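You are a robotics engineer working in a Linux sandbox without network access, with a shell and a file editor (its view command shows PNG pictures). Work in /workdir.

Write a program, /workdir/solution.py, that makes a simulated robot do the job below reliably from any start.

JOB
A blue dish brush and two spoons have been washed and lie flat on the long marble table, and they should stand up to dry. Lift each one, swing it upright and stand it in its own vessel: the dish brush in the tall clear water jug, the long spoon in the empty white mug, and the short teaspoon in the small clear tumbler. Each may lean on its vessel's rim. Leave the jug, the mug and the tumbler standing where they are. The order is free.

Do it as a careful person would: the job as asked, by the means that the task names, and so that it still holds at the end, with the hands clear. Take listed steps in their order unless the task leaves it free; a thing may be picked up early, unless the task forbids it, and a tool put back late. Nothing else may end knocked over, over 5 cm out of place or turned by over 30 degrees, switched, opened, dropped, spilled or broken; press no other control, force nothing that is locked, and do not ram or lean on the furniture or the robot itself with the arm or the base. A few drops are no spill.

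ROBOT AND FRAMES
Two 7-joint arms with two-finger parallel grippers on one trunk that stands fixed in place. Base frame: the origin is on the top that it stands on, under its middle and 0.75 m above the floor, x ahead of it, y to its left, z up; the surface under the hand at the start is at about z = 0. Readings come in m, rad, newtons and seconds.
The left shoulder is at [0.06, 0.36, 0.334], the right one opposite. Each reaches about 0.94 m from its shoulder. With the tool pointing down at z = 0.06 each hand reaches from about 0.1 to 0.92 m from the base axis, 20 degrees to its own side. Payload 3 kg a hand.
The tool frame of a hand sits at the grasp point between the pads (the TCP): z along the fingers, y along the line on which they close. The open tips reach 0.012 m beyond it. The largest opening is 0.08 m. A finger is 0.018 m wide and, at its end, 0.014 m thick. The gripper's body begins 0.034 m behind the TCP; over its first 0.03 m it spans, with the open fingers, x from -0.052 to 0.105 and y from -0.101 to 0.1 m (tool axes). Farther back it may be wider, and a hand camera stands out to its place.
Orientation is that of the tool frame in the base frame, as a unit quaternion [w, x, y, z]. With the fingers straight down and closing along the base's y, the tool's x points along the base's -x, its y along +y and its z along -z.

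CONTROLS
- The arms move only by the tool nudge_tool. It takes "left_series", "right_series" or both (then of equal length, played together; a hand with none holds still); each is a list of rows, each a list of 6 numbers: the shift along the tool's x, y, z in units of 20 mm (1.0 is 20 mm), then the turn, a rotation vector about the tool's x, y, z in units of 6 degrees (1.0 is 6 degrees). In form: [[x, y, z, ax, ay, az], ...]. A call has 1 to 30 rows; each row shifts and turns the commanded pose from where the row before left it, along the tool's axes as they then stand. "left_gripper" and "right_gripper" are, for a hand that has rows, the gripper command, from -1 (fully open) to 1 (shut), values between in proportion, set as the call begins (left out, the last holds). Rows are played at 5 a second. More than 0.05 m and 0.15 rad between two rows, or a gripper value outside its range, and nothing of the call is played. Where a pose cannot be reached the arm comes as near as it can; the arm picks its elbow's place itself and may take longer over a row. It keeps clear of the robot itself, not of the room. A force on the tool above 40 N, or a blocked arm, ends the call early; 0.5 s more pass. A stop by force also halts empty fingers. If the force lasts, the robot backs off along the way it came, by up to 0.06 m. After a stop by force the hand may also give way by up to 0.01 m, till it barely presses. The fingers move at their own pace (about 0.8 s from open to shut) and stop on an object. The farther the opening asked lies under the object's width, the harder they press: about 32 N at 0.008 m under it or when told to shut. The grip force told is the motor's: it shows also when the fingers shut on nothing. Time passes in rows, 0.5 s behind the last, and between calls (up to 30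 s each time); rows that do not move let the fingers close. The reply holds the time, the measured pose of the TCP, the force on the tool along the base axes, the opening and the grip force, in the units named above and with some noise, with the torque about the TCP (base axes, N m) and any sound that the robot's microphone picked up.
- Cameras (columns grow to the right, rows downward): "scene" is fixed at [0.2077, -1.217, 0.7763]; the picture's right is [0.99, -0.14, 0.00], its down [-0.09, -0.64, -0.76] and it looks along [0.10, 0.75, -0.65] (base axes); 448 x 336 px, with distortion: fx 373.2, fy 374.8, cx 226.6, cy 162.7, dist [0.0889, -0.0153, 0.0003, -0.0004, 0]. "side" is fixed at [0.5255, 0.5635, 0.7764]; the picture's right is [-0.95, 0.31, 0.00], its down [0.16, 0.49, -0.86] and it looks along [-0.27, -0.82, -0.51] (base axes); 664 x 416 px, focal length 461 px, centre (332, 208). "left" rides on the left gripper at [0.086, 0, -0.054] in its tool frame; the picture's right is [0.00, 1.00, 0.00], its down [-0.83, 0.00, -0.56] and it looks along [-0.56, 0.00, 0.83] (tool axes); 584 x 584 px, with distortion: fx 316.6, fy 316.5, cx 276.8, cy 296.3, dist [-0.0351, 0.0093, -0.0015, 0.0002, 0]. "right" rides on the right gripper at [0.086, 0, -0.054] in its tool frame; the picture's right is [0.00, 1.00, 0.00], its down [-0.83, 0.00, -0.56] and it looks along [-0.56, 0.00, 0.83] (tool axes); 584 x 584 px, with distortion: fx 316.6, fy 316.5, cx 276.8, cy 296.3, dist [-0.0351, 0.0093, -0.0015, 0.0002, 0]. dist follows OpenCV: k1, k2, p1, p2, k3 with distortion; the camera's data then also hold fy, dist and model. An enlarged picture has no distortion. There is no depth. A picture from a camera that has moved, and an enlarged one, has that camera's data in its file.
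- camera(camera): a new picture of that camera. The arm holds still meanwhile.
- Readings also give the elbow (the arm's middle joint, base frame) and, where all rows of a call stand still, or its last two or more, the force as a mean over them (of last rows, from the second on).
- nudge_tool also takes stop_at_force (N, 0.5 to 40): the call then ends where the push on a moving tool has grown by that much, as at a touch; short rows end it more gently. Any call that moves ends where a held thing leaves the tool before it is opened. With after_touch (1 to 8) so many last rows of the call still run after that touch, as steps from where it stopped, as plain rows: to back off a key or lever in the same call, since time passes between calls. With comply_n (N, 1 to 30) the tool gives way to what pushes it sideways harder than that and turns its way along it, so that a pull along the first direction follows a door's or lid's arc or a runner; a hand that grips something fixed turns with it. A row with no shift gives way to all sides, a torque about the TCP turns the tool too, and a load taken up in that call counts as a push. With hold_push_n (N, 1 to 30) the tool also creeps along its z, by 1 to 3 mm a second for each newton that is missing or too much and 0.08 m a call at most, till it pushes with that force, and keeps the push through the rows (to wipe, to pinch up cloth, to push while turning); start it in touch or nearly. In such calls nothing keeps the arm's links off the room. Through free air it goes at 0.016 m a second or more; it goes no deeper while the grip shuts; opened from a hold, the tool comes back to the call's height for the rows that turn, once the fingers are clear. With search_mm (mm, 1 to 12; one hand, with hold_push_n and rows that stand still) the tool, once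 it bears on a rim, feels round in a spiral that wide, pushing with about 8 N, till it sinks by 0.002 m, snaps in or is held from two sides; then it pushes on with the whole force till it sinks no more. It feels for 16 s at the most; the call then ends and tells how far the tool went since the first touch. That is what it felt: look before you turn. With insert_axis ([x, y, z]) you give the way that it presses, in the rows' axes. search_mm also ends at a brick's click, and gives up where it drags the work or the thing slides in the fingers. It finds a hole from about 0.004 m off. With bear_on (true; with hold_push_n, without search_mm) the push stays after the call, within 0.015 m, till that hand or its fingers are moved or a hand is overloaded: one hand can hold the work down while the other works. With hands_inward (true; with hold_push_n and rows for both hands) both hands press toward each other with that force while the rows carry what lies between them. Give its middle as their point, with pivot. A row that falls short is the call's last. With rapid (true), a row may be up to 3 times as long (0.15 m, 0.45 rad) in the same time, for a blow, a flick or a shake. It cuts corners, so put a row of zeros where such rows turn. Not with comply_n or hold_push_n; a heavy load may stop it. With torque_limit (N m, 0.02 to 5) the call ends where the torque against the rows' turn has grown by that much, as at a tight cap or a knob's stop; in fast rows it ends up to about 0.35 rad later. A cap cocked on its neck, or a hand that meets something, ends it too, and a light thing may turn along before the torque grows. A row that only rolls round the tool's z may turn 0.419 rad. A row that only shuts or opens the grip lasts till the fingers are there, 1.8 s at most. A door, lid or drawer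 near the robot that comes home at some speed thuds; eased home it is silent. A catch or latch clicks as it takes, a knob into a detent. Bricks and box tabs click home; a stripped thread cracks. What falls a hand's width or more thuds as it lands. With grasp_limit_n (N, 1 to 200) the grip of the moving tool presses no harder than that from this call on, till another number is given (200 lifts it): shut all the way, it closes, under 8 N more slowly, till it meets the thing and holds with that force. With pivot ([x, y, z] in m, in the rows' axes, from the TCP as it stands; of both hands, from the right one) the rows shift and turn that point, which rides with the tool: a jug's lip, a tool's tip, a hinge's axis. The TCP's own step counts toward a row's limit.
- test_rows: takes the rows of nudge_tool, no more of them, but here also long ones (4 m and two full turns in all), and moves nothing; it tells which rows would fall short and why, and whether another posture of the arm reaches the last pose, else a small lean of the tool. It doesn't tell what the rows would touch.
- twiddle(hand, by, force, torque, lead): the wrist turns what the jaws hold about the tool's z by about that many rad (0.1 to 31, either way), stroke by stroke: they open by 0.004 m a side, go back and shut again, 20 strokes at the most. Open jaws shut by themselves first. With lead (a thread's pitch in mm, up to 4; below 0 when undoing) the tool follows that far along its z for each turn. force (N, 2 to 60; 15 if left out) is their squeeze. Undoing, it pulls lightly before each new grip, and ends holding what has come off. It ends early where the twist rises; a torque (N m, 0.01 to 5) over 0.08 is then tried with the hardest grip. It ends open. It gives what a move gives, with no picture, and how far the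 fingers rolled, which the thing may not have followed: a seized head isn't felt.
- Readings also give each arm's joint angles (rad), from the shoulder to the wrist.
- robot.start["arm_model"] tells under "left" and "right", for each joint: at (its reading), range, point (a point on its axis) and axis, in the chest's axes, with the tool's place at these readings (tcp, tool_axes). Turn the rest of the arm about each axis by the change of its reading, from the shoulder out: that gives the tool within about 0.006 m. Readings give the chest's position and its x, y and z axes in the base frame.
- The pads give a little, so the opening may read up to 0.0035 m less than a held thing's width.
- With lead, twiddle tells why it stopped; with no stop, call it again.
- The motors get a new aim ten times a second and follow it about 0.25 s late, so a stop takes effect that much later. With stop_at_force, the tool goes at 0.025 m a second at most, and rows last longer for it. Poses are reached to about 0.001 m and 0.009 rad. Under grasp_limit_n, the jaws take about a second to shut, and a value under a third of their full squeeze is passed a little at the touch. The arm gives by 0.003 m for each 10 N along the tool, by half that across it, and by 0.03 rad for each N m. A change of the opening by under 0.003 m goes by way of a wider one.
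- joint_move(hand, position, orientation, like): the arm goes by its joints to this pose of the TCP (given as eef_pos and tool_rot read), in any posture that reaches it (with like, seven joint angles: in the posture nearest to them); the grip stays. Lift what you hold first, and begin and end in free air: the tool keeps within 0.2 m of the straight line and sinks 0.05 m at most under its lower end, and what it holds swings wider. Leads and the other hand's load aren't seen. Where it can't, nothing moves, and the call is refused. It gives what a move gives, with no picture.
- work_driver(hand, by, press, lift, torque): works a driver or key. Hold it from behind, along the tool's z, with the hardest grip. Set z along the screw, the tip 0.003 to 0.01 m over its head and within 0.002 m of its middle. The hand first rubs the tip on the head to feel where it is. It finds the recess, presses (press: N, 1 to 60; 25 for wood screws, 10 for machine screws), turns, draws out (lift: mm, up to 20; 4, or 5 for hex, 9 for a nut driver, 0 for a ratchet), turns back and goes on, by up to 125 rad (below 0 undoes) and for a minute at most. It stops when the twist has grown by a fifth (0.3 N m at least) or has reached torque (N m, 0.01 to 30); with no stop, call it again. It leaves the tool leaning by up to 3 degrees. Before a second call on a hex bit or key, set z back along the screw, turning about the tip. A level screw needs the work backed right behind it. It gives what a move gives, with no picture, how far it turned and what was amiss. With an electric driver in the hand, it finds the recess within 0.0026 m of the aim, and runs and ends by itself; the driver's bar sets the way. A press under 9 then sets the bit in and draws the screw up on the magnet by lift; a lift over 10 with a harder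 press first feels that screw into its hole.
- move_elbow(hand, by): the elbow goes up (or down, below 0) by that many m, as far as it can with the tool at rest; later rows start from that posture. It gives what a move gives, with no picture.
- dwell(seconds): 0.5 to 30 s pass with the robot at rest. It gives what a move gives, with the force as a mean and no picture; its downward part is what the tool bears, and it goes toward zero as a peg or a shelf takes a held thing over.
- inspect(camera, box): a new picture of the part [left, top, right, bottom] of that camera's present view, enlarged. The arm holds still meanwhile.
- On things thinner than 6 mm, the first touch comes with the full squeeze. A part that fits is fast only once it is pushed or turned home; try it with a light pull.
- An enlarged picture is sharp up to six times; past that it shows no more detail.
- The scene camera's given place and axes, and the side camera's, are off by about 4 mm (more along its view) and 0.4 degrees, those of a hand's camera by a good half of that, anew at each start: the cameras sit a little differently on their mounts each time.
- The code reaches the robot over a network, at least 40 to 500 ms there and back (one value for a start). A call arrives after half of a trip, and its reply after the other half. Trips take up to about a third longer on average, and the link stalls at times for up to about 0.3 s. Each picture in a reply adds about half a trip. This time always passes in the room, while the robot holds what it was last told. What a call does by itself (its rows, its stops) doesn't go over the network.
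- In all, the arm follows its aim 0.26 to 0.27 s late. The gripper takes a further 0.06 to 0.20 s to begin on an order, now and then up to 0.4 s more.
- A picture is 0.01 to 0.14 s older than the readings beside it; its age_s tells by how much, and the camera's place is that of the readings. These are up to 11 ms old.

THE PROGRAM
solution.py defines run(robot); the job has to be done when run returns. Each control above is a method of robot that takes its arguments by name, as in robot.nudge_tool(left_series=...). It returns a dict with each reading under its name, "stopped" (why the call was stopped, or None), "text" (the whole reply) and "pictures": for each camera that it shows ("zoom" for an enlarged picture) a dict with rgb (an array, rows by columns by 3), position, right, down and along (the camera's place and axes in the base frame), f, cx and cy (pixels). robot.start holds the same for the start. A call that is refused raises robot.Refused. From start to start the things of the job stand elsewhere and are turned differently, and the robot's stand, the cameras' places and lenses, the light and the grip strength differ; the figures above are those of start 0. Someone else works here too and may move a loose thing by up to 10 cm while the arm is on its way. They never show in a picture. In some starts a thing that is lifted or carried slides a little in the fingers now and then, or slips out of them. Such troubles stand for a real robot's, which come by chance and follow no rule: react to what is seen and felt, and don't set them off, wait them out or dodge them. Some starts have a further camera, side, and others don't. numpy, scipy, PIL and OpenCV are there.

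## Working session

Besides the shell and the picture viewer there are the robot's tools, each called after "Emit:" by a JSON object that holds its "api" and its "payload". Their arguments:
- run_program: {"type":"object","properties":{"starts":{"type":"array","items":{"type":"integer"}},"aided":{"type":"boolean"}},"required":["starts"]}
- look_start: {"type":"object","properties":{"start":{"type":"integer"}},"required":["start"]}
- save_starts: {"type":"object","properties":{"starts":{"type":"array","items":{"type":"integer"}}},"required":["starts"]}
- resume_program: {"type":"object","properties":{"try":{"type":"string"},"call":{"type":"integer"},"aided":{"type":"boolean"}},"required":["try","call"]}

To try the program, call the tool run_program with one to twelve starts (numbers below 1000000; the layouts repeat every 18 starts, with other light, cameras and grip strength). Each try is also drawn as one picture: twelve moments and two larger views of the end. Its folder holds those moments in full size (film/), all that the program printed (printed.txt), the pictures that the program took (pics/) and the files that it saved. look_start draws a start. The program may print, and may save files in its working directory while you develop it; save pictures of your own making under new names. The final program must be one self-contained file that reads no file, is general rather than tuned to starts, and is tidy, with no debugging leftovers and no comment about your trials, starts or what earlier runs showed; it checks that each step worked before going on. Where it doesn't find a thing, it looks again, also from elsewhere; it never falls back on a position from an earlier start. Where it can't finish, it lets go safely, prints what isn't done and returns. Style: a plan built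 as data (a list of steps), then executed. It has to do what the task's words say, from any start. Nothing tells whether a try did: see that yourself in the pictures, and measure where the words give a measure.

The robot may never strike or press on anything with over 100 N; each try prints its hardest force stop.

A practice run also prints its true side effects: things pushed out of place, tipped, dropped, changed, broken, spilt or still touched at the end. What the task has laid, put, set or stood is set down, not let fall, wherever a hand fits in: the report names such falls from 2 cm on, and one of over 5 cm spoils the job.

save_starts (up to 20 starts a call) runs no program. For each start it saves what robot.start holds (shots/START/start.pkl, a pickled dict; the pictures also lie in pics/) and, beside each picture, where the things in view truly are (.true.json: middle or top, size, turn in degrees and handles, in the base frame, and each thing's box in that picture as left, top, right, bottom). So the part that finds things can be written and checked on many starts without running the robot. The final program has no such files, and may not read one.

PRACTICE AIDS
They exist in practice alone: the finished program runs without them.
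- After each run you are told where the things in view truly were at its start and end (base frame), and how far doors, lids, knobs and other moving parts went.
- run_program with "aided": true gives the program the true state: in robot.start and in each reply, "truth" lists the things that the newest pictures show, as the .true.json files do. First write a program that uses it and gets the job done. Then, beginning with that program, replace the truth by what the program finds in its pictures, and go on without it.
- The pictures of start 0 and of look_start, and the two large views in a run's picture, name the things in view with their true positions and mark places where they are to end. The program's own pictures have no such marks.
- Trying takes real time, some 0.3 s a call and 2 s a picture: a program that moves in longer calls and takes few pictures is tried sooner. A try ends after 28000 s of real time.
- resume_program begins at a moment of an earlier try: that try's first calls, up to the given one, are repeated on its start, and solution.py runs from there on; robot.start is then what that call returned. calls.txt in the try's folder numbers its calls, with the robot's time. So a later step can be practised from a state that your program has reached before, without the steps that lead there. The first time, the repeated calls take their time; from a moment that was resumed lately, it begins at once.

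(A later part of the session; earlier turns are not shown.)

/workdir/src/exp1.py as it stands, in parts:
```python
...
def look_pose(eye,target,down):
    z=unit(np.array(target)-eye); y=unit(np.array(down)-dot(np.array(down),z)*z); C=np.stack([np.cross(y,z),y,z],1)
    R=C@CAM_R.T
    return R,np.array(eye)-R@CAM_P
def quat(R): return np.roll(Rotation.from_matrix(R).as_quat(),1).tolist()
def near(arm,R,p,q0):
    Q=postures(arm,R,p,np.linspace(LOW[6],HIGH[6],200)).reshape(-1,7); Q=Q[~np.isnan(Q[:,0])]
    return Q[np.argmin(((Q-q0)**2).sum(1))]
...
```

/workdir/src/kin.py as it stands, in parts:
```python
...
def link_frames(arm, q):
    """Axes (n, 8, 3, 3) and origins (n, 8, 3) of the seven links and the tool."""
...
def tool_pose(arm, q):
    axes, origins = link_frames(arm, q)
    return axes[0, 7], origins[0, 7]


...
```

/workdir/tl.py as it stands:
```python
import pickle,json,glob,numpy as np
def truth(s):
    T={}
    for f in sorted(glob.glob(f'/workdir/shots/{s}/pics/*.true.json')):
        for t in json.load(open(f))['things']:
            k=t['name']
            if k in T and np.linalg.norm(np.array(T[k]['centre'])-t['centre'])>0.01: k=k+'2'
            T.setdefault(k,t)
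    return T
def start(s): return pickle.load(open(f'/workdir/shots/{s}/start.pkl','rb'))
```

View /workdir/runs/002_start1/film.png

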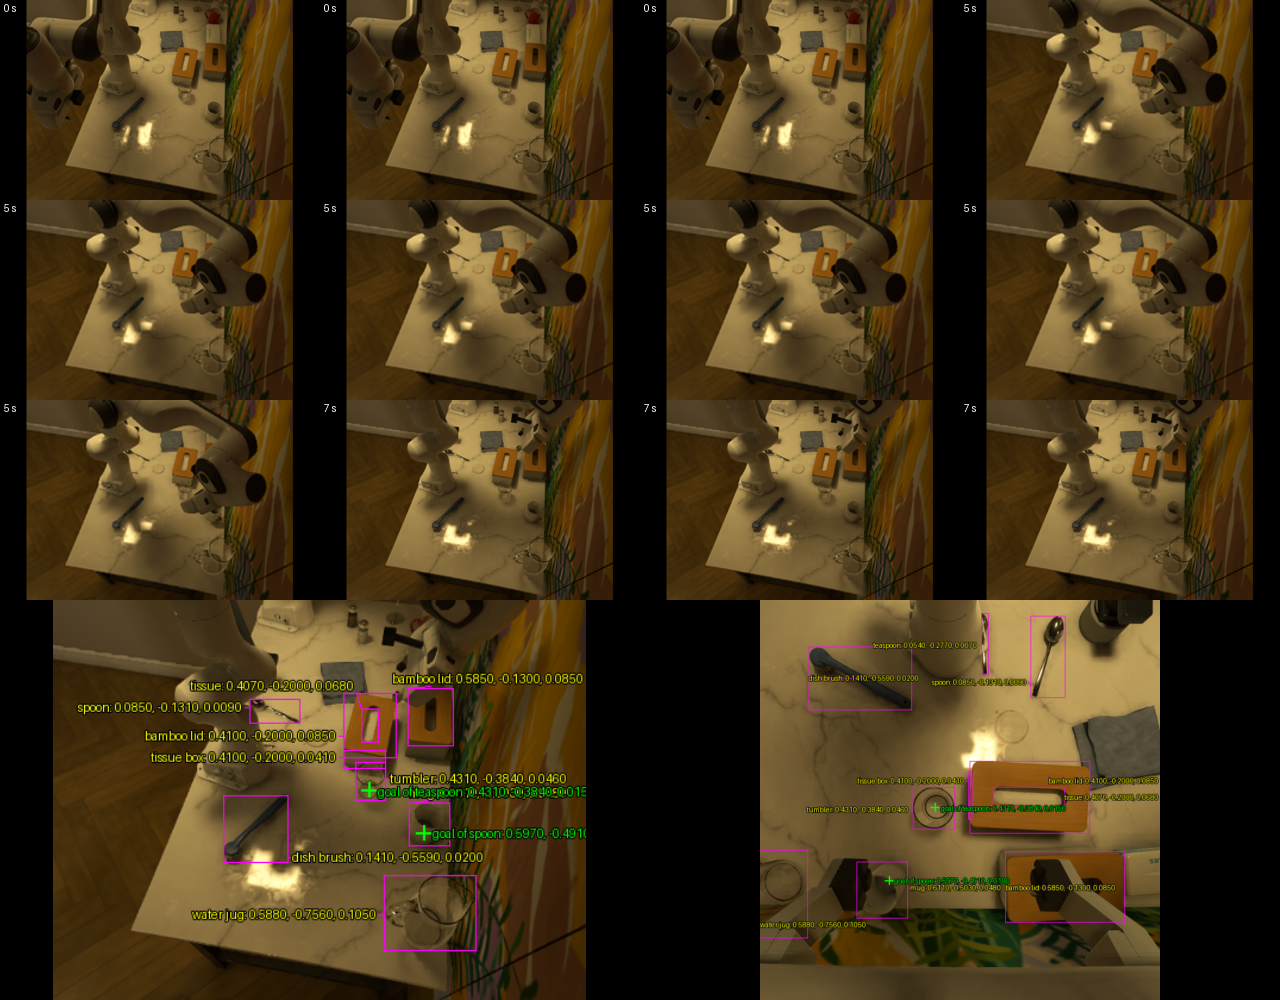

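```bash
cd /workdir; python3 -c "
import cv2,numpy as np
cv2.imwrite('/tmp/a.png',np.hstack([cv2.imread(f'runs/002_start1/pics/00{i}_right.png') for i in (2,5,7)]))"
```

```text
(no output)
```

View /tmp/a.png

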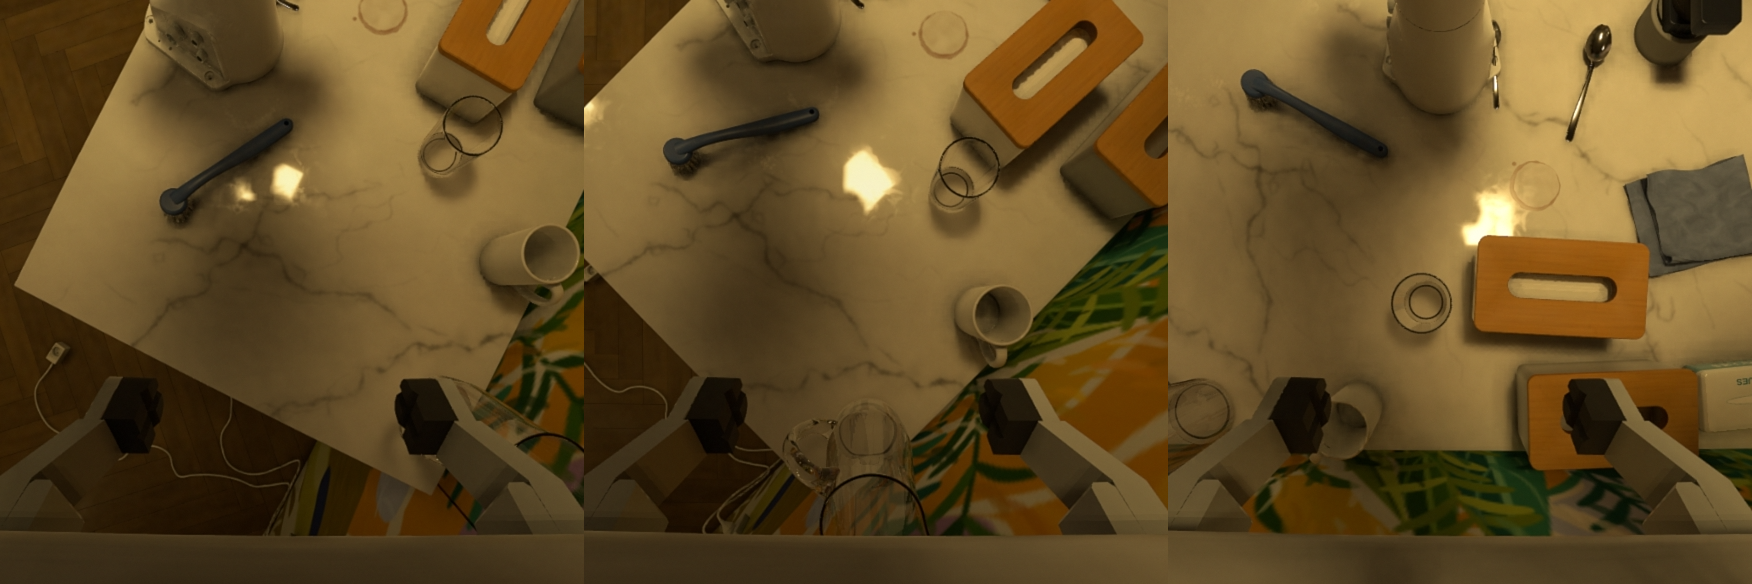

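```bash
cd /workdir; python3 - <<'E'
s=open('src/exp1.py').read()
open('src/expc.py','w').write(s[:s.index('def run')]+'''
def jm(robot,arm,q):
    R,p=tool_pose(arm,q)
    try:
        r=robot.joint_move(hand=arm,position=p.tolist(),orientation=quat(R),like=list(map(float,q)))
    except robot.Refused as e:
        print('refused',np.array(q),e); return None
    print('jm err',np.array(r[arm+'_joint angles'])-q,r['time'],r['stopped']); return r
''')
E
cat > src/exp2.py <<'E'
def run(robot):
    q=np.array(robot.start['right_joint angles'])
    ql=np.array(robot.start['left_joint angles'])
    for a in (0,-0.6,-1.2):
        r=jm(robot,'left',np.array([a,-0.5,0,2.0,0,1.6,0]))
    jm(robot,'right',np.array([-1.186,0.08,0.193,1.745,0.054,1.912,0.12]))
    for eye,tg,dn in [((0.42,-0.35,0.4),(0.1,-0.35,0),(1,0,0)),((0.35,-0.15,0.4),(0.0,-0.15,0.1),(1,0.5,0)),((0.35,-0.05,0.5),(0.0,-0.05,0.25),(1,0,0)),((0.25,-0.15,0.3),(0.1,-0.15,0),(1,0.8,0))]:
        R,p=look_pose(np.array(eye),tg,np.array(dn)+[0,0,0]); 
        try: q=near('right',R,p,q)
        except Exception as e: print('no ik',eye); continue
        r=jm(robot,'right',q)
        r2=robot.camera(camera='right')
    print(r['text']); print(r2['text'], r2.keys())
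    t=time.time();r=robot.inspect(camera='right',box=[150,100,400,350]); print(time.time()-t,r['text'],{k:{a:(b if a!='rgb' else b.shape) for a,b in v.items()} for k,v in r['pictures'].items()})
    t=time.time();r=robot.nudge_tool(right_series=[[0,0,-1,0,0,0]]*3); print(time.time()-t,r['text'],list(r['pictures']))
    t=time.time();r=robot.test_rows(right_series=[[0,0,1,0,0,0]]*3); print(time.time()-t,r['text'],list(r))
    t=time.time();r=robot.test_rows(right_series=[[0,0,4,0,0,0]]*4); print(time.time()-t,r['text'],list(r))
    robot.inspect(camera='side',box=[0,150,260,410])
    robot.inspect(camera='scene',box=[0,0,260,260])
E
cat src/kin.py src/expc.py src/exp2.py > solution.py
```

```text
(no output)
```

Emit:
{"api": "run_program", "payload": {"starts": [1]}}

```text
start 1: the program crashed; ended at 14 s after 12 calls; force stops 1, the hardest at 50 N; side effects: none; picture: runs/003_start1/film.png
truly, at the start (base frame, m): dish brush middle [0.141, -0.559, 0.02], turned -116.0 degrees; water jug middle [0.588, -0.756, 0.105], turned -164.0 degrees; spoon middle [0.085, -0.131, 0.009], turned 163.0 degrees; mug middle [0.611, -0.503, 0.048], turned -41.0 degrees; teaspoon middle [0.054, -0.277, 0.007], turned -176.0 degrees; tumbler middle [0.431, -0.384, 0.046], turned 12.0 degrees; bamboo lid middle [0.585, -0.13, 0.085], turned -88.0 degrees; bamboo lid middle [0.41, -0.2, 0.085], turned -93.0 degrees; tissue middle [0.407, -0.2, 0.068]
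truly, at the end (base frame, m): dish brush middle [0.141, -0.559, 0.02], turned -116.0 degrees; water jug middle [0.588, -0.756, 0.105], turned -164.0 degrees; spoon middle [0.085, -0.131, 0.009], turned 163.0 degrees; mug middle [0.611, -0.503, 0.048], turned -41.0 degrees; teaspoon middle [0.054, -0.277, 0.007], turned -176.0 degrees; tumbler middle [0.431, -0.384, 0.046], turned 12.0 degrees; bamboo lid middle [0.41, -0.2, 0.085], turned -93.0 degrees; tissue middle [0.407, -0.2, 0.068]; tissue box middle [0.41, -0.2, 0.041], turned -93.0 degrees; microfibre cloth middle [0.293, 0.045, 0.007]; bamboo lid middle [0.585, -0.13, 0.085], turned -88.0 degrees; tissue box middle [0.585, -0.13, 0.041], turned -88.0 degrees
jm err [-0.002 -0.001  0.     0.002 -0.002 -0.003  0.003] 2.2 None
jm err [ 0.017  0.001 -0.012  0.002 -0.007 -0.003  0.005] 4.0 None
jm err [ 0.502 -0.004 -0.002  0.004 -0.01  -0.005  0.019] 5.2 stopped (left hand): the force on the tool passed its limit at 50 N (the readings are from after the stop); the commanded pose is now the measured one
jm err [ 0.022 -0.001 -0.022  0.002  0.002 -0.001 -0.003] 8.2 None
jm err [-0.002  0.065  0.025  0.005 -0.011 -0.017  0.059] 11.4 None
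jm err [-0.006  0.054  0.021  0.008  0.003 -0.02   0.057] 13.3 None
refused [-1.492 -1.219  1.528  1.654  0.417  3.123 -0.8  ] it found no way there; nothing moved
refused [-0.946 -1.521  1.51   2.265  0.827  2.38  -1.203] it found no way there; nothing moved
Traceback (most recent call last):
  File "solution.py", line 110, in run
    print(r['text']); print(r2['text'], r2.keys())
          ~^^^^^^^^
TypeError: 'NoneType' object is not subscriptable
```

View /workdir/runs/003_start1/film.png

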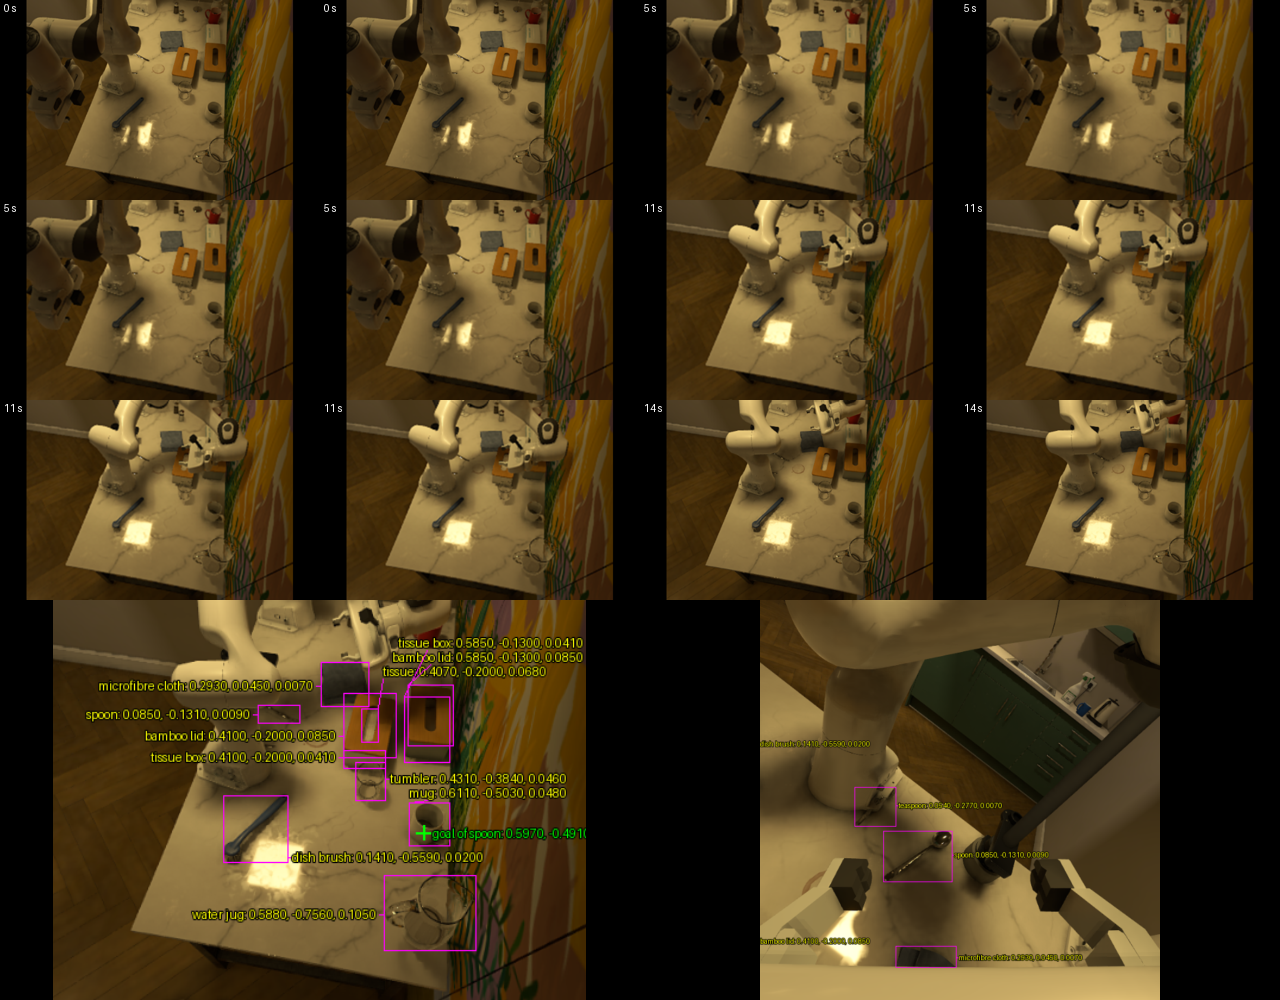

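```bash
cd /workdir; ls runs/003_start1/pics; python3 -c "
exec(open('solution.py').read())
print(tool_pose('left',np.array([-0.698,-0.5,0,2.0,0,1.6,0])))
import cv2,glob
f=sorted(glob.glob('runs/003_start1/pics/*_right.png'))[1:3]
cv2.imwrite('/tmp/a.png',np.hstack([cv2.imread(i) for i in f]))"
```

```text
000_left.json
000_left.png
000_right.json
000_right.png
000_scene.json
000_scene.png
000_side.json
000_side.png
008_right.json
008_right.png
010_right.json
010_right.png
012_right.json
012_right.png
014_right.json
014_right.png
(array([[-0.765, -0.643,  0.032],
       [-0.642,  0.766,  0.027],
       [-0.042,  0.   , -0.999]]), array([0.362, 0.614, 0.557]))
```

View /tmp/a.png

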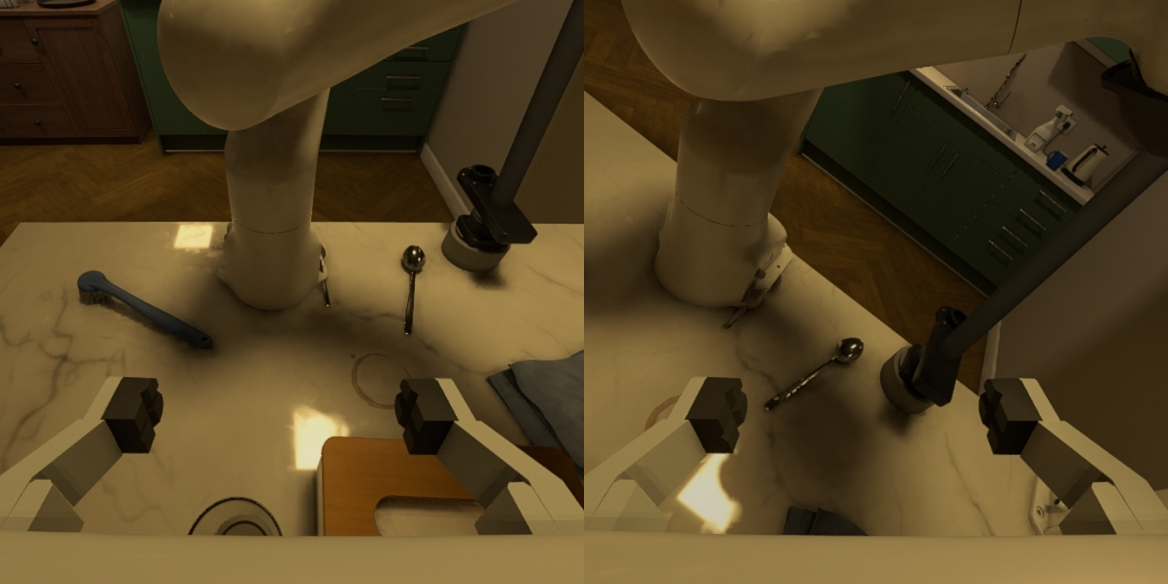

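```bash
cd /workdir; cat > src/exp2.py <<'E'
def run(robot):
    q=np.array(robot.start['right_joint angles'])
    r=jm(robot,'left',np.array([0,-0.5,0,2.0,0,1.6,0]))
    jm(robot,'right',np.array([-1.186,0.08,0.193,1.745,0.054,1.912,0.12]))
    for eye,tg,dn in [((0.42,-0.35,0.4),(0.1,-0.35,0),(1,0,0)),((0.3,-0.2,0.4),(0.1,-0.2,0.0),(1,0,0))]:
        R,p=look_pose(np.array(eye),tg,np.array(dn)+[0,0,0]); 
        q=near('right',R,p,q)
        r=jm(robot,'right',q) or r
        r2=robot.camera(camera='right')
    print(r['text']); print(r2['text'], r2.keys())
    t=time.time();r=robot.inspect(camera='right',box=[150,100,400,350]); print(time.time()-t,r['text'],{k:{a:(b if a!='rgb' else b.shape) for a,b in v.items()} for k,v in r['pictures'].items()})
    t=time.time();r=robot.nudge_tool(right_series=[[0,0,-1,0,0,0]]*3); print(time.time()-t,r['text'],list(r['pictures']))
    t=time.time();r=robot.test_rows(right_series=[[0,0,1,0,0,0]]*3); print(time.time()-t,r['text'],list(r))
    t=time.time();r=robot.test_rows(right_series=[[0,0,4,0,0,0]]*4); print(time.time()-t,r['text'],list(r))
    robot.inspect(camera='side',box=[0,150,260,410])
    robot.inspect(camera='scene',box=[0,0,260,260])
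E
cat src/kin.py src/expc.py src/exp2.py > solution.py
```

```text
(no output)
```

Emit:
{"api": "run_program", "payload": {"starts": [1]}}

```text
start 1: the program ran to its end; ended at 13 s after 12 calls; force stops 0; side effects: none; picture: runs/004_start1/film.png
truly, at the start (base frame, m): dish brush middle [0.141, -0.559, 0.02], turned -116.0 degrees; water jug middle [0.588, -0.756, 0.105], turned -164.0 degrees; spoon middle [0.085, -0.131, 0.009], turned 163.0 degrees; mug middle [0.611, -0.503, 0.048], turned -41.0 degrees; teaspoon middle [0.054, -0.277, 0.007], turned -176.0 degrees; tumbler middle [0.431, -0.384, 0.046], turned 12.0 degrees; bamboo lid middle [0.585, -0.13, 0.085], turned -88.0 degrees; bamboo lid middle [0.41, -0.2, 0.085], turned -93.0 degrees; tissue middle [0.407, -0.2, 0.068]
truly, at the end (base frame, m): dish brush middle [0.141, -0.559, 0.02], turned -116.0 degrees; water jug middle [0.588, -0.756, 0.105], turned -164.0 degrees; spoon middle [0.085, -0.131, 0.009], turned 163.0 degrees; mug middle [0.611, -0.503, 0.048], turned -41.0 degrees; teaspoon middle [0.054, -0.277, 0.007], turned -176.0 degrees; tumbler middle [0.431, -0.384, 0.046], turned 12.0 degrees; bamboo lid middle [0.41, -0.2, 0.085], turned -93.0 degrees; tissue middle [0.407, -0.2, 0.068]; tissue box middle [0.41, -0.2, 0.041], turned -93.0 degrees; bamboo lid middle [0.585, -0.13, 0.085], turned -88.0 degrees; tissue box middle [0.585, -0.13, 0.041], turned -88.0 degrees; microfibre cloth middle [0.293, 0.045, 0.007]
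jm err [ 0.003  0.003  0.002  0.    -0.003 -0.001  0.002] 2.8 None
jm err [ 0.025  0.002 -0.025 -0.003  0.002  0.004 -0.001] 5.7 None
jm err [-0.002  0.065  0.025  0.005 -0.009 -0.017  0.059] 8.9 None
jm err [ 0.019  0.086  0.015  0.01   0.006 -0.043  0.086] 10.7 None
time: 10.7
left_eef_pos: [0.4551, 0.3595, 0.5567]
left_tool_rot: [0.021, 0.001, 1.0, 0.002]
left_force: [0.2, 0.1, 0.3]
left_ft_torque: [0.01, -0.02, 0.01]
left_grip_width: 0.0801
left_finger_force: 0.0
left_joint angles: [0.003, -0.499, 0.0, 2.0, -0.003, 1.599, 0.002]
left_elbow: [-0.017, 0.3591, 0.6514]
right_eef_pos: [0.2949, -0.1998, 0.2982]
right_tool_rot: [-0.508, 0.002, 0.862, -0.001]
right_force: [0.3, 0.5, 0.8]
right_ft_torque: [0.02, 0.01, -0.02]
right_grip_width: 0.0799
right_finger_force: 0.2
right_joint angles: [-1.325, -1.33, 1.37, 2.229, 0.6, 2.491, -0.771]
right_elbow: [0.0691, -0.0441, 0.4268]
chest position: [-0.0001, 0.0001, 0.3341]
chest axes: [[1.0, 0.0, 0.0], [0.0, 1.0, 0.0], [0.0, 0.0, 1.0]]
taken dict_keys(['stopped', 'text', 'taken', 'pictures'])
1.1477818489074707 2.30 times; it has an f, cx and cy of its own {'zoom': {'position': array([ 0.3, -0.2,  0.4]), 'right': array([ 0.001,  1.   , -0.004]), 'down': array([ 0.892, -0.003, -0.451]), 'along': array([-0.451, -0.003, -0.892]), 'f': 728.9, 'cx': 296.2, 'cy': 458.7, 'age_s': 0.034, 'rgb': (584, 584, 3)}}
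0.9293954372406006 time: 12.2
left_eef_pos: [0.4553, 0.3593, 0.5568]
left_tool_rot: [0.021, 0.001, 1.0, 0.002]
left_force: [0.0, 0.1, 0.2]
left_ft_torque: [0.0, 0.02, -0.04]
left_grip_width: 0.0801
left_finger_force: 0.0
left_joint angles: [0.003, -0.499, 0.002, 2.0, -0.003, 1.599, 0.002]
left_elbow: [-0.017, 0.3591, 0.6514]
right_eef_pos: [0.3472, -0.2011, 0.3289]
right_tool_rot: [-0.508, 0.002, 0.862, -0.001]
right_force: [-0.8, -0.3, -1.1]
right_ft_torque: [0.02, 0.05, -0.03]
right_grip_width: 0.0799
right_finger_force: 0.0
right_joint angles: [-1.485, -1.262, 1.379, 2.033, 0.562, 2.524, -0.756]
right_elbow: [0.1156, -0.0605, 0.4474]
right joints allow a turn about the tool's z of: [3.316, -5.236]
chest position: [0.0, 0.0001, 0.3341]
chest axes: [[1.0, 0.0, 0.0], [0.0, 1.0, 0.0], [0.0, 0.0, 1.0]] []
0.17612981796264648 every row is in reach ['stopped', 'text', 'every row is in reach', 'pictures']
0.32559895515441895 every row is in reach ['stopped', 'text', 'every row is in reach', 'pictures']
```

```bash
cd /workdir; ls runs/004_start1/pics | grep png; python3 -c "
import cv2,glob,numpy as np
f=sorted(glob.glob('runs/004_start1/pics/*.png'))[5:]
ims=[cv2.imread(i) for i in f]; print([i.shape for i in ims])
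ims=[cv2.resize(i,(i.shape[1]*584//i.shape[0],584)) for i in ims]
cv2.imwrite('/tmp/a.png',np.hstack(ims[:3]))"
```

```text
000_left.png
000_right.png
000_scene.png
000_side.png
005_right.png
007_right.png
009_zoom.png
013_zoom.png
014_zoom.png
[(584, 584, 3), (584, 584, 3), (416, 664, 3), (333, 448, 3)]
```

View /tmp/a.png

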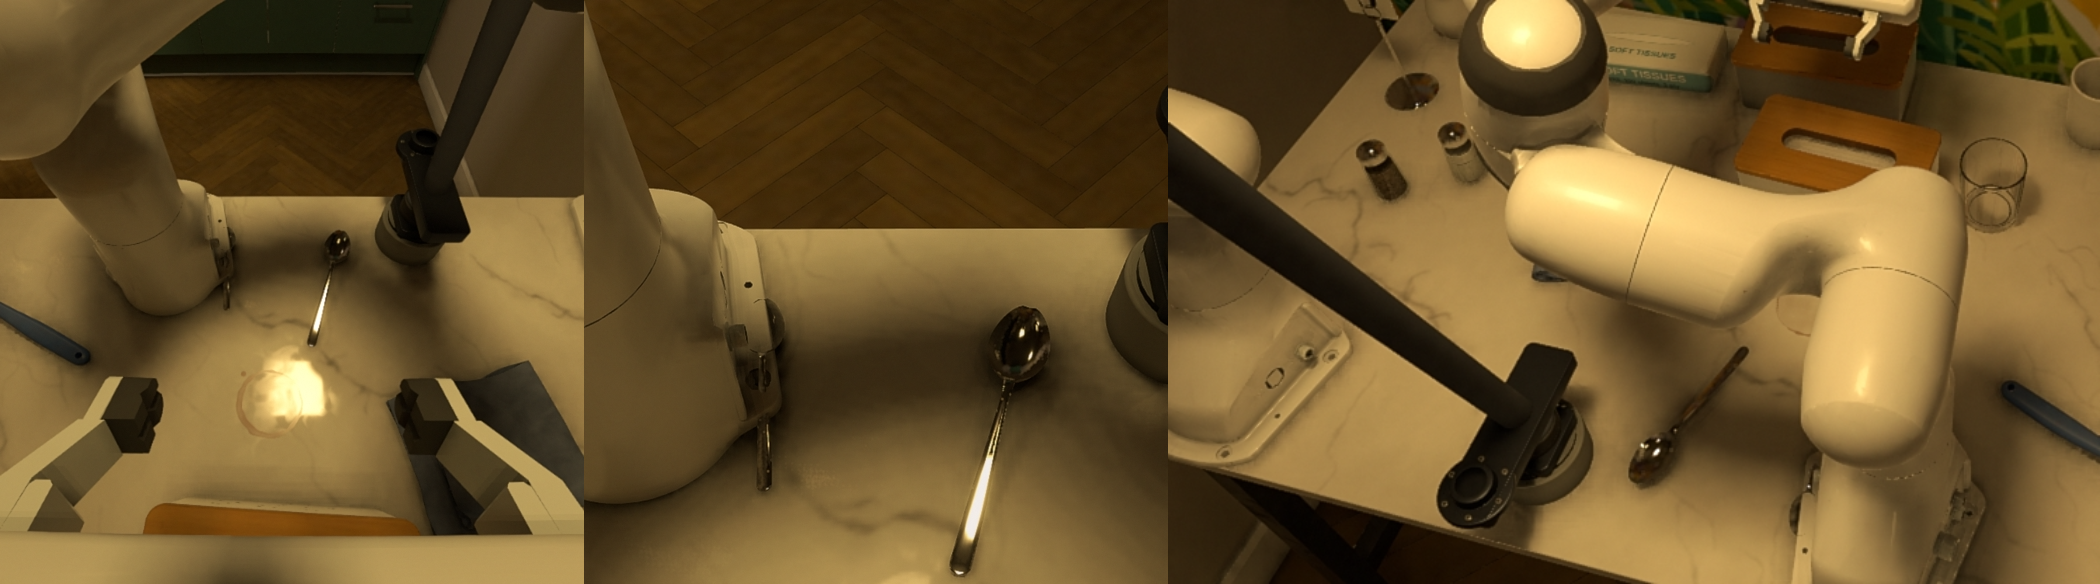

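```bash
cd /workdir; cat > src/cam.py <<'E'


# ---------------------------------------------------------------- cameras
class View:
    """One picture with the place and lens of its camera."""

    def __init__(self, picture):
        self.rgb = np.asarray(picture['rgb'])
        self.eye = np.array(picture['position'], float)
        self.axes = Rotation.from_matrix(np.array([picture[k] for k in ('right', 'down', 'along')], float).T).as_matrix()
        self.focal = np.array([picture['f'], picture.get('fy', picture['f'])], float)
        self.centre = np.array([picture['cx'], picture['cy']], float)
        self.dist = np.array(picture.get('dist', np.zeros(5)), float)

    def project(self, points):
        local = (np.asarray(points) - self.eye) @ self.axes
        depth = np.maximum(local[..., 2], 1e-3)
        x, y = np.clip(local[..., 0] / depth, -1.5, 1.5), np.clip(local[..., 1] / depth, -1.5, 1.5)
        k1, k2, p1, p2, k3 = self.dist
        r2 = x * x + y * y
        radial = 1 + r2 * (k1 + r2 * (k2 + r2 * k3))
        bent = np.stack([x * radial + 2 * p1 * x * y + p2 * (r2 + 2 * x * x),
                         y * radial + 2 * p2 * x * y + p1 * (r2 + 2 * y * y)], -1)
        return np.where(local[..., 2:] > 1e-3, bent * self.focal + self.centre, -1e4)

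    def rays(self, pixels):
        matrix = np.array([[self.focal[0], 0, self.centre[0]], [0, self.focal[1], self.centre[1]], [0, 0, 1]])
        flat = cv2.undistortPoints(np.reshape(pixels, (-1, 1, 2)).astype(float), matrix, self.dist).reshape(-1, 2)
        return np.c_[flat, np.ones(len(flat))] @ self.axes.T

    def on_level(self, pixels, height):
        rays = self.rays(pixels)
        return self.eye + rays * ((height - self.eye[2]) / rays[:, 2:])
E
cat >> tl.py <<'E'
import cv2,os
np.set_printoptions(precision=3,suppress=True,linewidth=200)
def loadpic(f):
    f=f.replace('.png',''); d=json.load(open(f+'.json')); d['rgb']=cv2.imread(f+'.png')[...,::-1].copy(); return d
def src(*names):
    g={'cv2':cv2}
    exec('\n'.join(open(f'/workdir/src/{n}.py').read() for n in names),g); return g
def grid(ims,cols,w=None):
    w=w or ims[0].shape[1]
    ims=[cv2.resize(i,(w,i.shape[0]*w//i.shape[1]),interpolation=cv2.INTER_AREA if i.shape[1]>w else cv2.INTER_CUBIC) for i in ims]
    ims=[cv2.cvtColor(i,cv2.COLOR_GRAY2RGB) if i.ndim==2 else i for i in ims]
    h=max(i.shape[0] for i in ims); ims=[np.pad(i,((0,h-i.shape[0]),(0,0),(0,0))) for i in ims]
    while len(ims)%cols: ims.append(ims[0]*0)
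    return np.vstack([np.hstack(ims[i:i+cols]) for i in range(0,len(ims),cols)])
def show(im,f='/tmp/a.png'): cv2.imwrite(f,np.ascontiguousarray(im[...,::-1]))
E
python3 - <<'E'
from tl import *
globals().update(src('kin','cam'))
def y0(v,px):
    r=v.rays(np.array(px,float)); return v.eye+r*((0-v.eye[1])/r[:,1:2])
v=View(start(0)['pictures']['side']); print(y0(v,[(499,310),(600,78)]))
v=View(start(2)['pictures']['side']); print(y0(v,[(1742-1328,362),(1686-1328,128),(1688-1328,20)]))
v=View(start(12)['pictures']['side']); print(y0(v,[(219,660-416),(125,460-416),(118,420-416)]))
v=View(start(10)['pictures']['scene']); print(y0(v,np.array([(915-640,258),(813-640,45),(815-640,5)])*0.7))
# rectify on plane y=0 and z=0
ims=[]
for s,c in ((0,'side'),(3,'scene'),(7,'side'),(12,'side'),(16,'side'),(9,'scene')):
    v=View(start(s)['pictures'][c]); X,Z=np.meshgrid(np.arange(-0.45,0.15,0.002),np.arange(1.2,-0.02,-0.002))
    P=v.project(np.stack([X,0*X,Z],-1)).astype('f4'); im=cv2.remap(v.rgb,P[...,0],P[...,1],cv2.INTER_CUBIC); im=(255*(im/255.)**0.6).astype('u1')
    im[::50]=(0,150,0); im[:,25::50]=(0,150,0); ims.append(im)
show(grid(ims,6))
E
```

```text
[[-0.02   0.     0.111]
 [-0.105  0.     0.579]]
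[[-0.02   0.     0.156]
 [-0.163  0.     0.809]
 [-0.166  0.     0.916]]
[[-0.011  0.     0.112]
 [-0.16   0.     0.855]
 [-0.152  0.     0.941]]
[[ 0.004  0.     0.074]
 [-0.165  0.     0.813]
 [-0.147  0.     0.887]]
```

View /tmp/a.png

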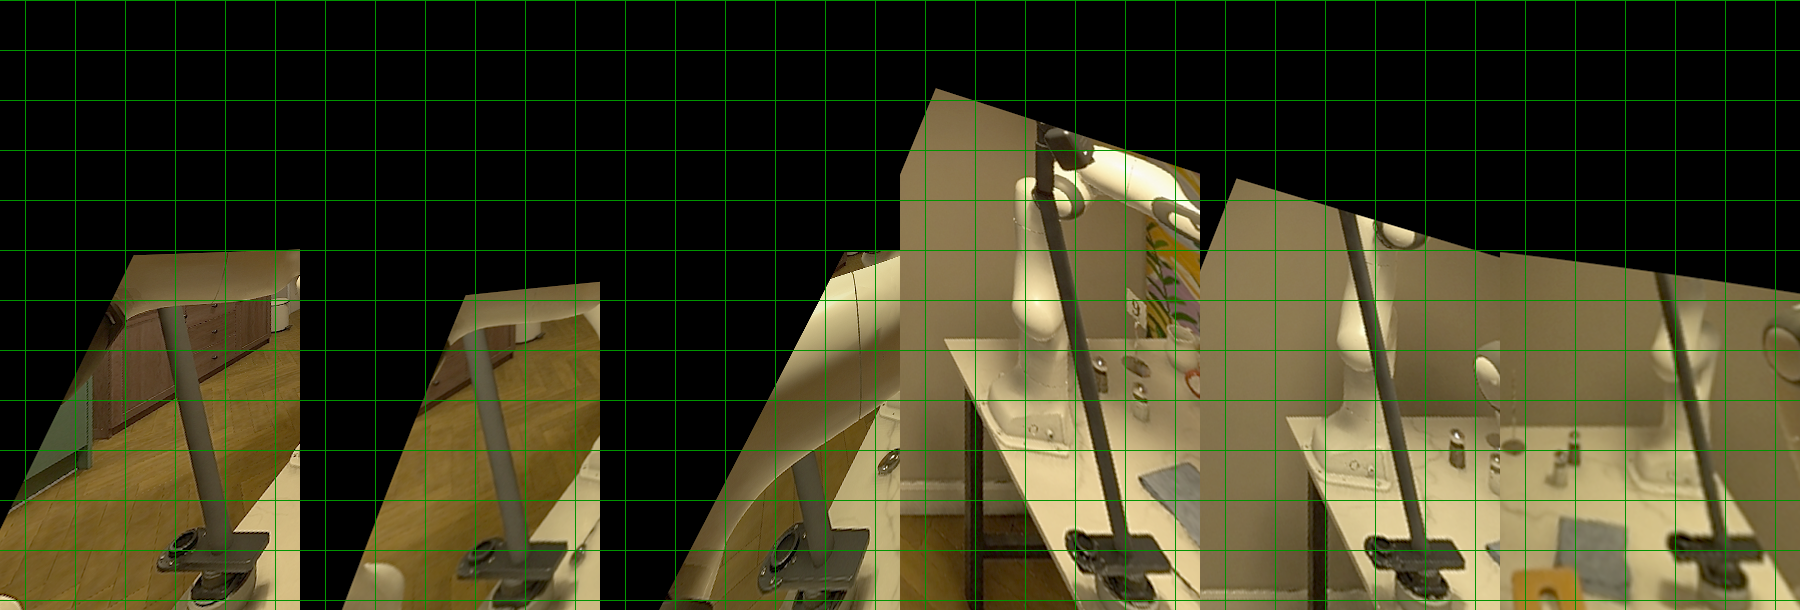

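```bash
cd /workdir; cat > src/body.py <<'E'


# ---------------------------------------------------------------- the robot's body
def beads(link, start, end, radius, count):
    return [(link, *p, radius) for p in np.linspace(start, end, count)]


ARM_BALLS = np.array(
    beads(0, (0, -0.03, 0), (0, -0.075, 0), 0.058, 2) + beads(0, (0, -0.04, -0.06), (0, -0.01, -0.11), 0.058, 2)
    + beads(1, (0, 0, 0.03), (0, 0, 0.075), 0.058, 2) + beads(1, (0, -0.06, 0.04), (0, -0.12, 0.005), 0.058, 2)
    + beads(1, (0, -0.17, 0), (0, -0.22, 0), 0.06, 2) + beads(2, (0.01, 0.005, -0.06), (0.05, 0.035, -0.03), 0.056, 2)
    + beads(2, (0.0825, 0.02, 0), (0.0825, 0.06, 0), 0.057, 2) + beads(3, (0, 0, 0.02), (0, 0, 0.06), 0.057, 2)
    + beads(3, (-0.04, 0.03, 0.035), (-0.08, 0.065, 0), 0.057, 2) + beads(4, (0, 0, -0.27), (0, 0.005, -0.22), 0.058, 2)
    + beads(4, (0, 0.04, -0.185), (0, 0.04, -0.185), 0.05, 1) + beads(4, (0, 0.075, -0.145), (0, 0.09, -0.055), 0.036, 4)
    + beads(4, (0, 0.035, 0), (0, 0.08, 0), 0.054, 2) + beads(5, (0, 0, 0.005), (0.045, 0, 0.005), 0.053, 2)
    + beads(5, (0.088, 0.036, 0), (0.088, -0.012, 0), 0.05, 2) + beads(6, (0, 0, 0.06), (0, 0, 0.085), 0.048, 2))
HAND_BALLS = np.array(
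    beads(7, (0, -0.082, -0.052), (0, 0.082, -0.052), 0.023, 9) + beads(7, (0, -0.075, -0.08), (0, 0.075, -0.08), 0.029, 7)
    + beads(7, (0, -0.068, -0.1), (0, 0.068, -0.1), 0.03, 5)
    + beads(7, (-0.035, -0.015, -0.07), (-0.035, 0.015, -0.07), 0.024, 2)
    + beads(7, (-0.035, -0.015, -0.1), (-0.035, 0.015, -0.1), 0.024, 2)
    + beads(7, (0.035, 0, -0.1), (0.07, 0, -0.075), 0.014, 3) + beads(7, (0.091, 0, -0.062), (0.091, 0, -0.062), 0.026, 1))
E
python3 - <<'E'
from tl import *
globals().update(src('kin','cam','body'))
ims=[]
for s,c,box in ((3,'side',(240,0,520,260)),(6,'side',(200,0,480,260)),(13,'side',(400,120,664,365)),(4,'side',(110,20,480,363)),(1,'side',(190,40,594,415)),(8,'side',(200,0,600,371))):
    S=start(s); v=View(S['pictures'][c]); k=640/(box[2]-box[0])
    im=cv2.resize((255*(v.rgb/255.)**0.6).astype('u1')[box[1]:box[3],box[0]:box[2]],None,fx=k,fy=k,interpolation=cv2.INTER_CUBIC)
    for arm in ('left','right'):
        A,O=link_frames(arm,S[arm+'_joint angles']); m=np.zeros(im.shape[:2],'u1')
        for b in np.vstack([ARM_BALLS,HAND_BALLS]):
            p=A[0,int(b[0])]@b[1:4]+O[0,int(b[0])]; d=(p-v.eye)@v.axes[:,2]
            if d<0.05: continue
            u=(v.project(p)-box[:2])*k; cv2.circle(m,tuple(u.astype(int).tolist()),int(k*v.focal[0]*b[4]/d),255,-1)
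        cv2.drawContours(im,cv2.findContours(m,cv2.RETR_LIST,1)[0],-1,(0,255,0),1)
    ims.append(im)
show(grid(ims,3))
E
```

```text
(no output)
```

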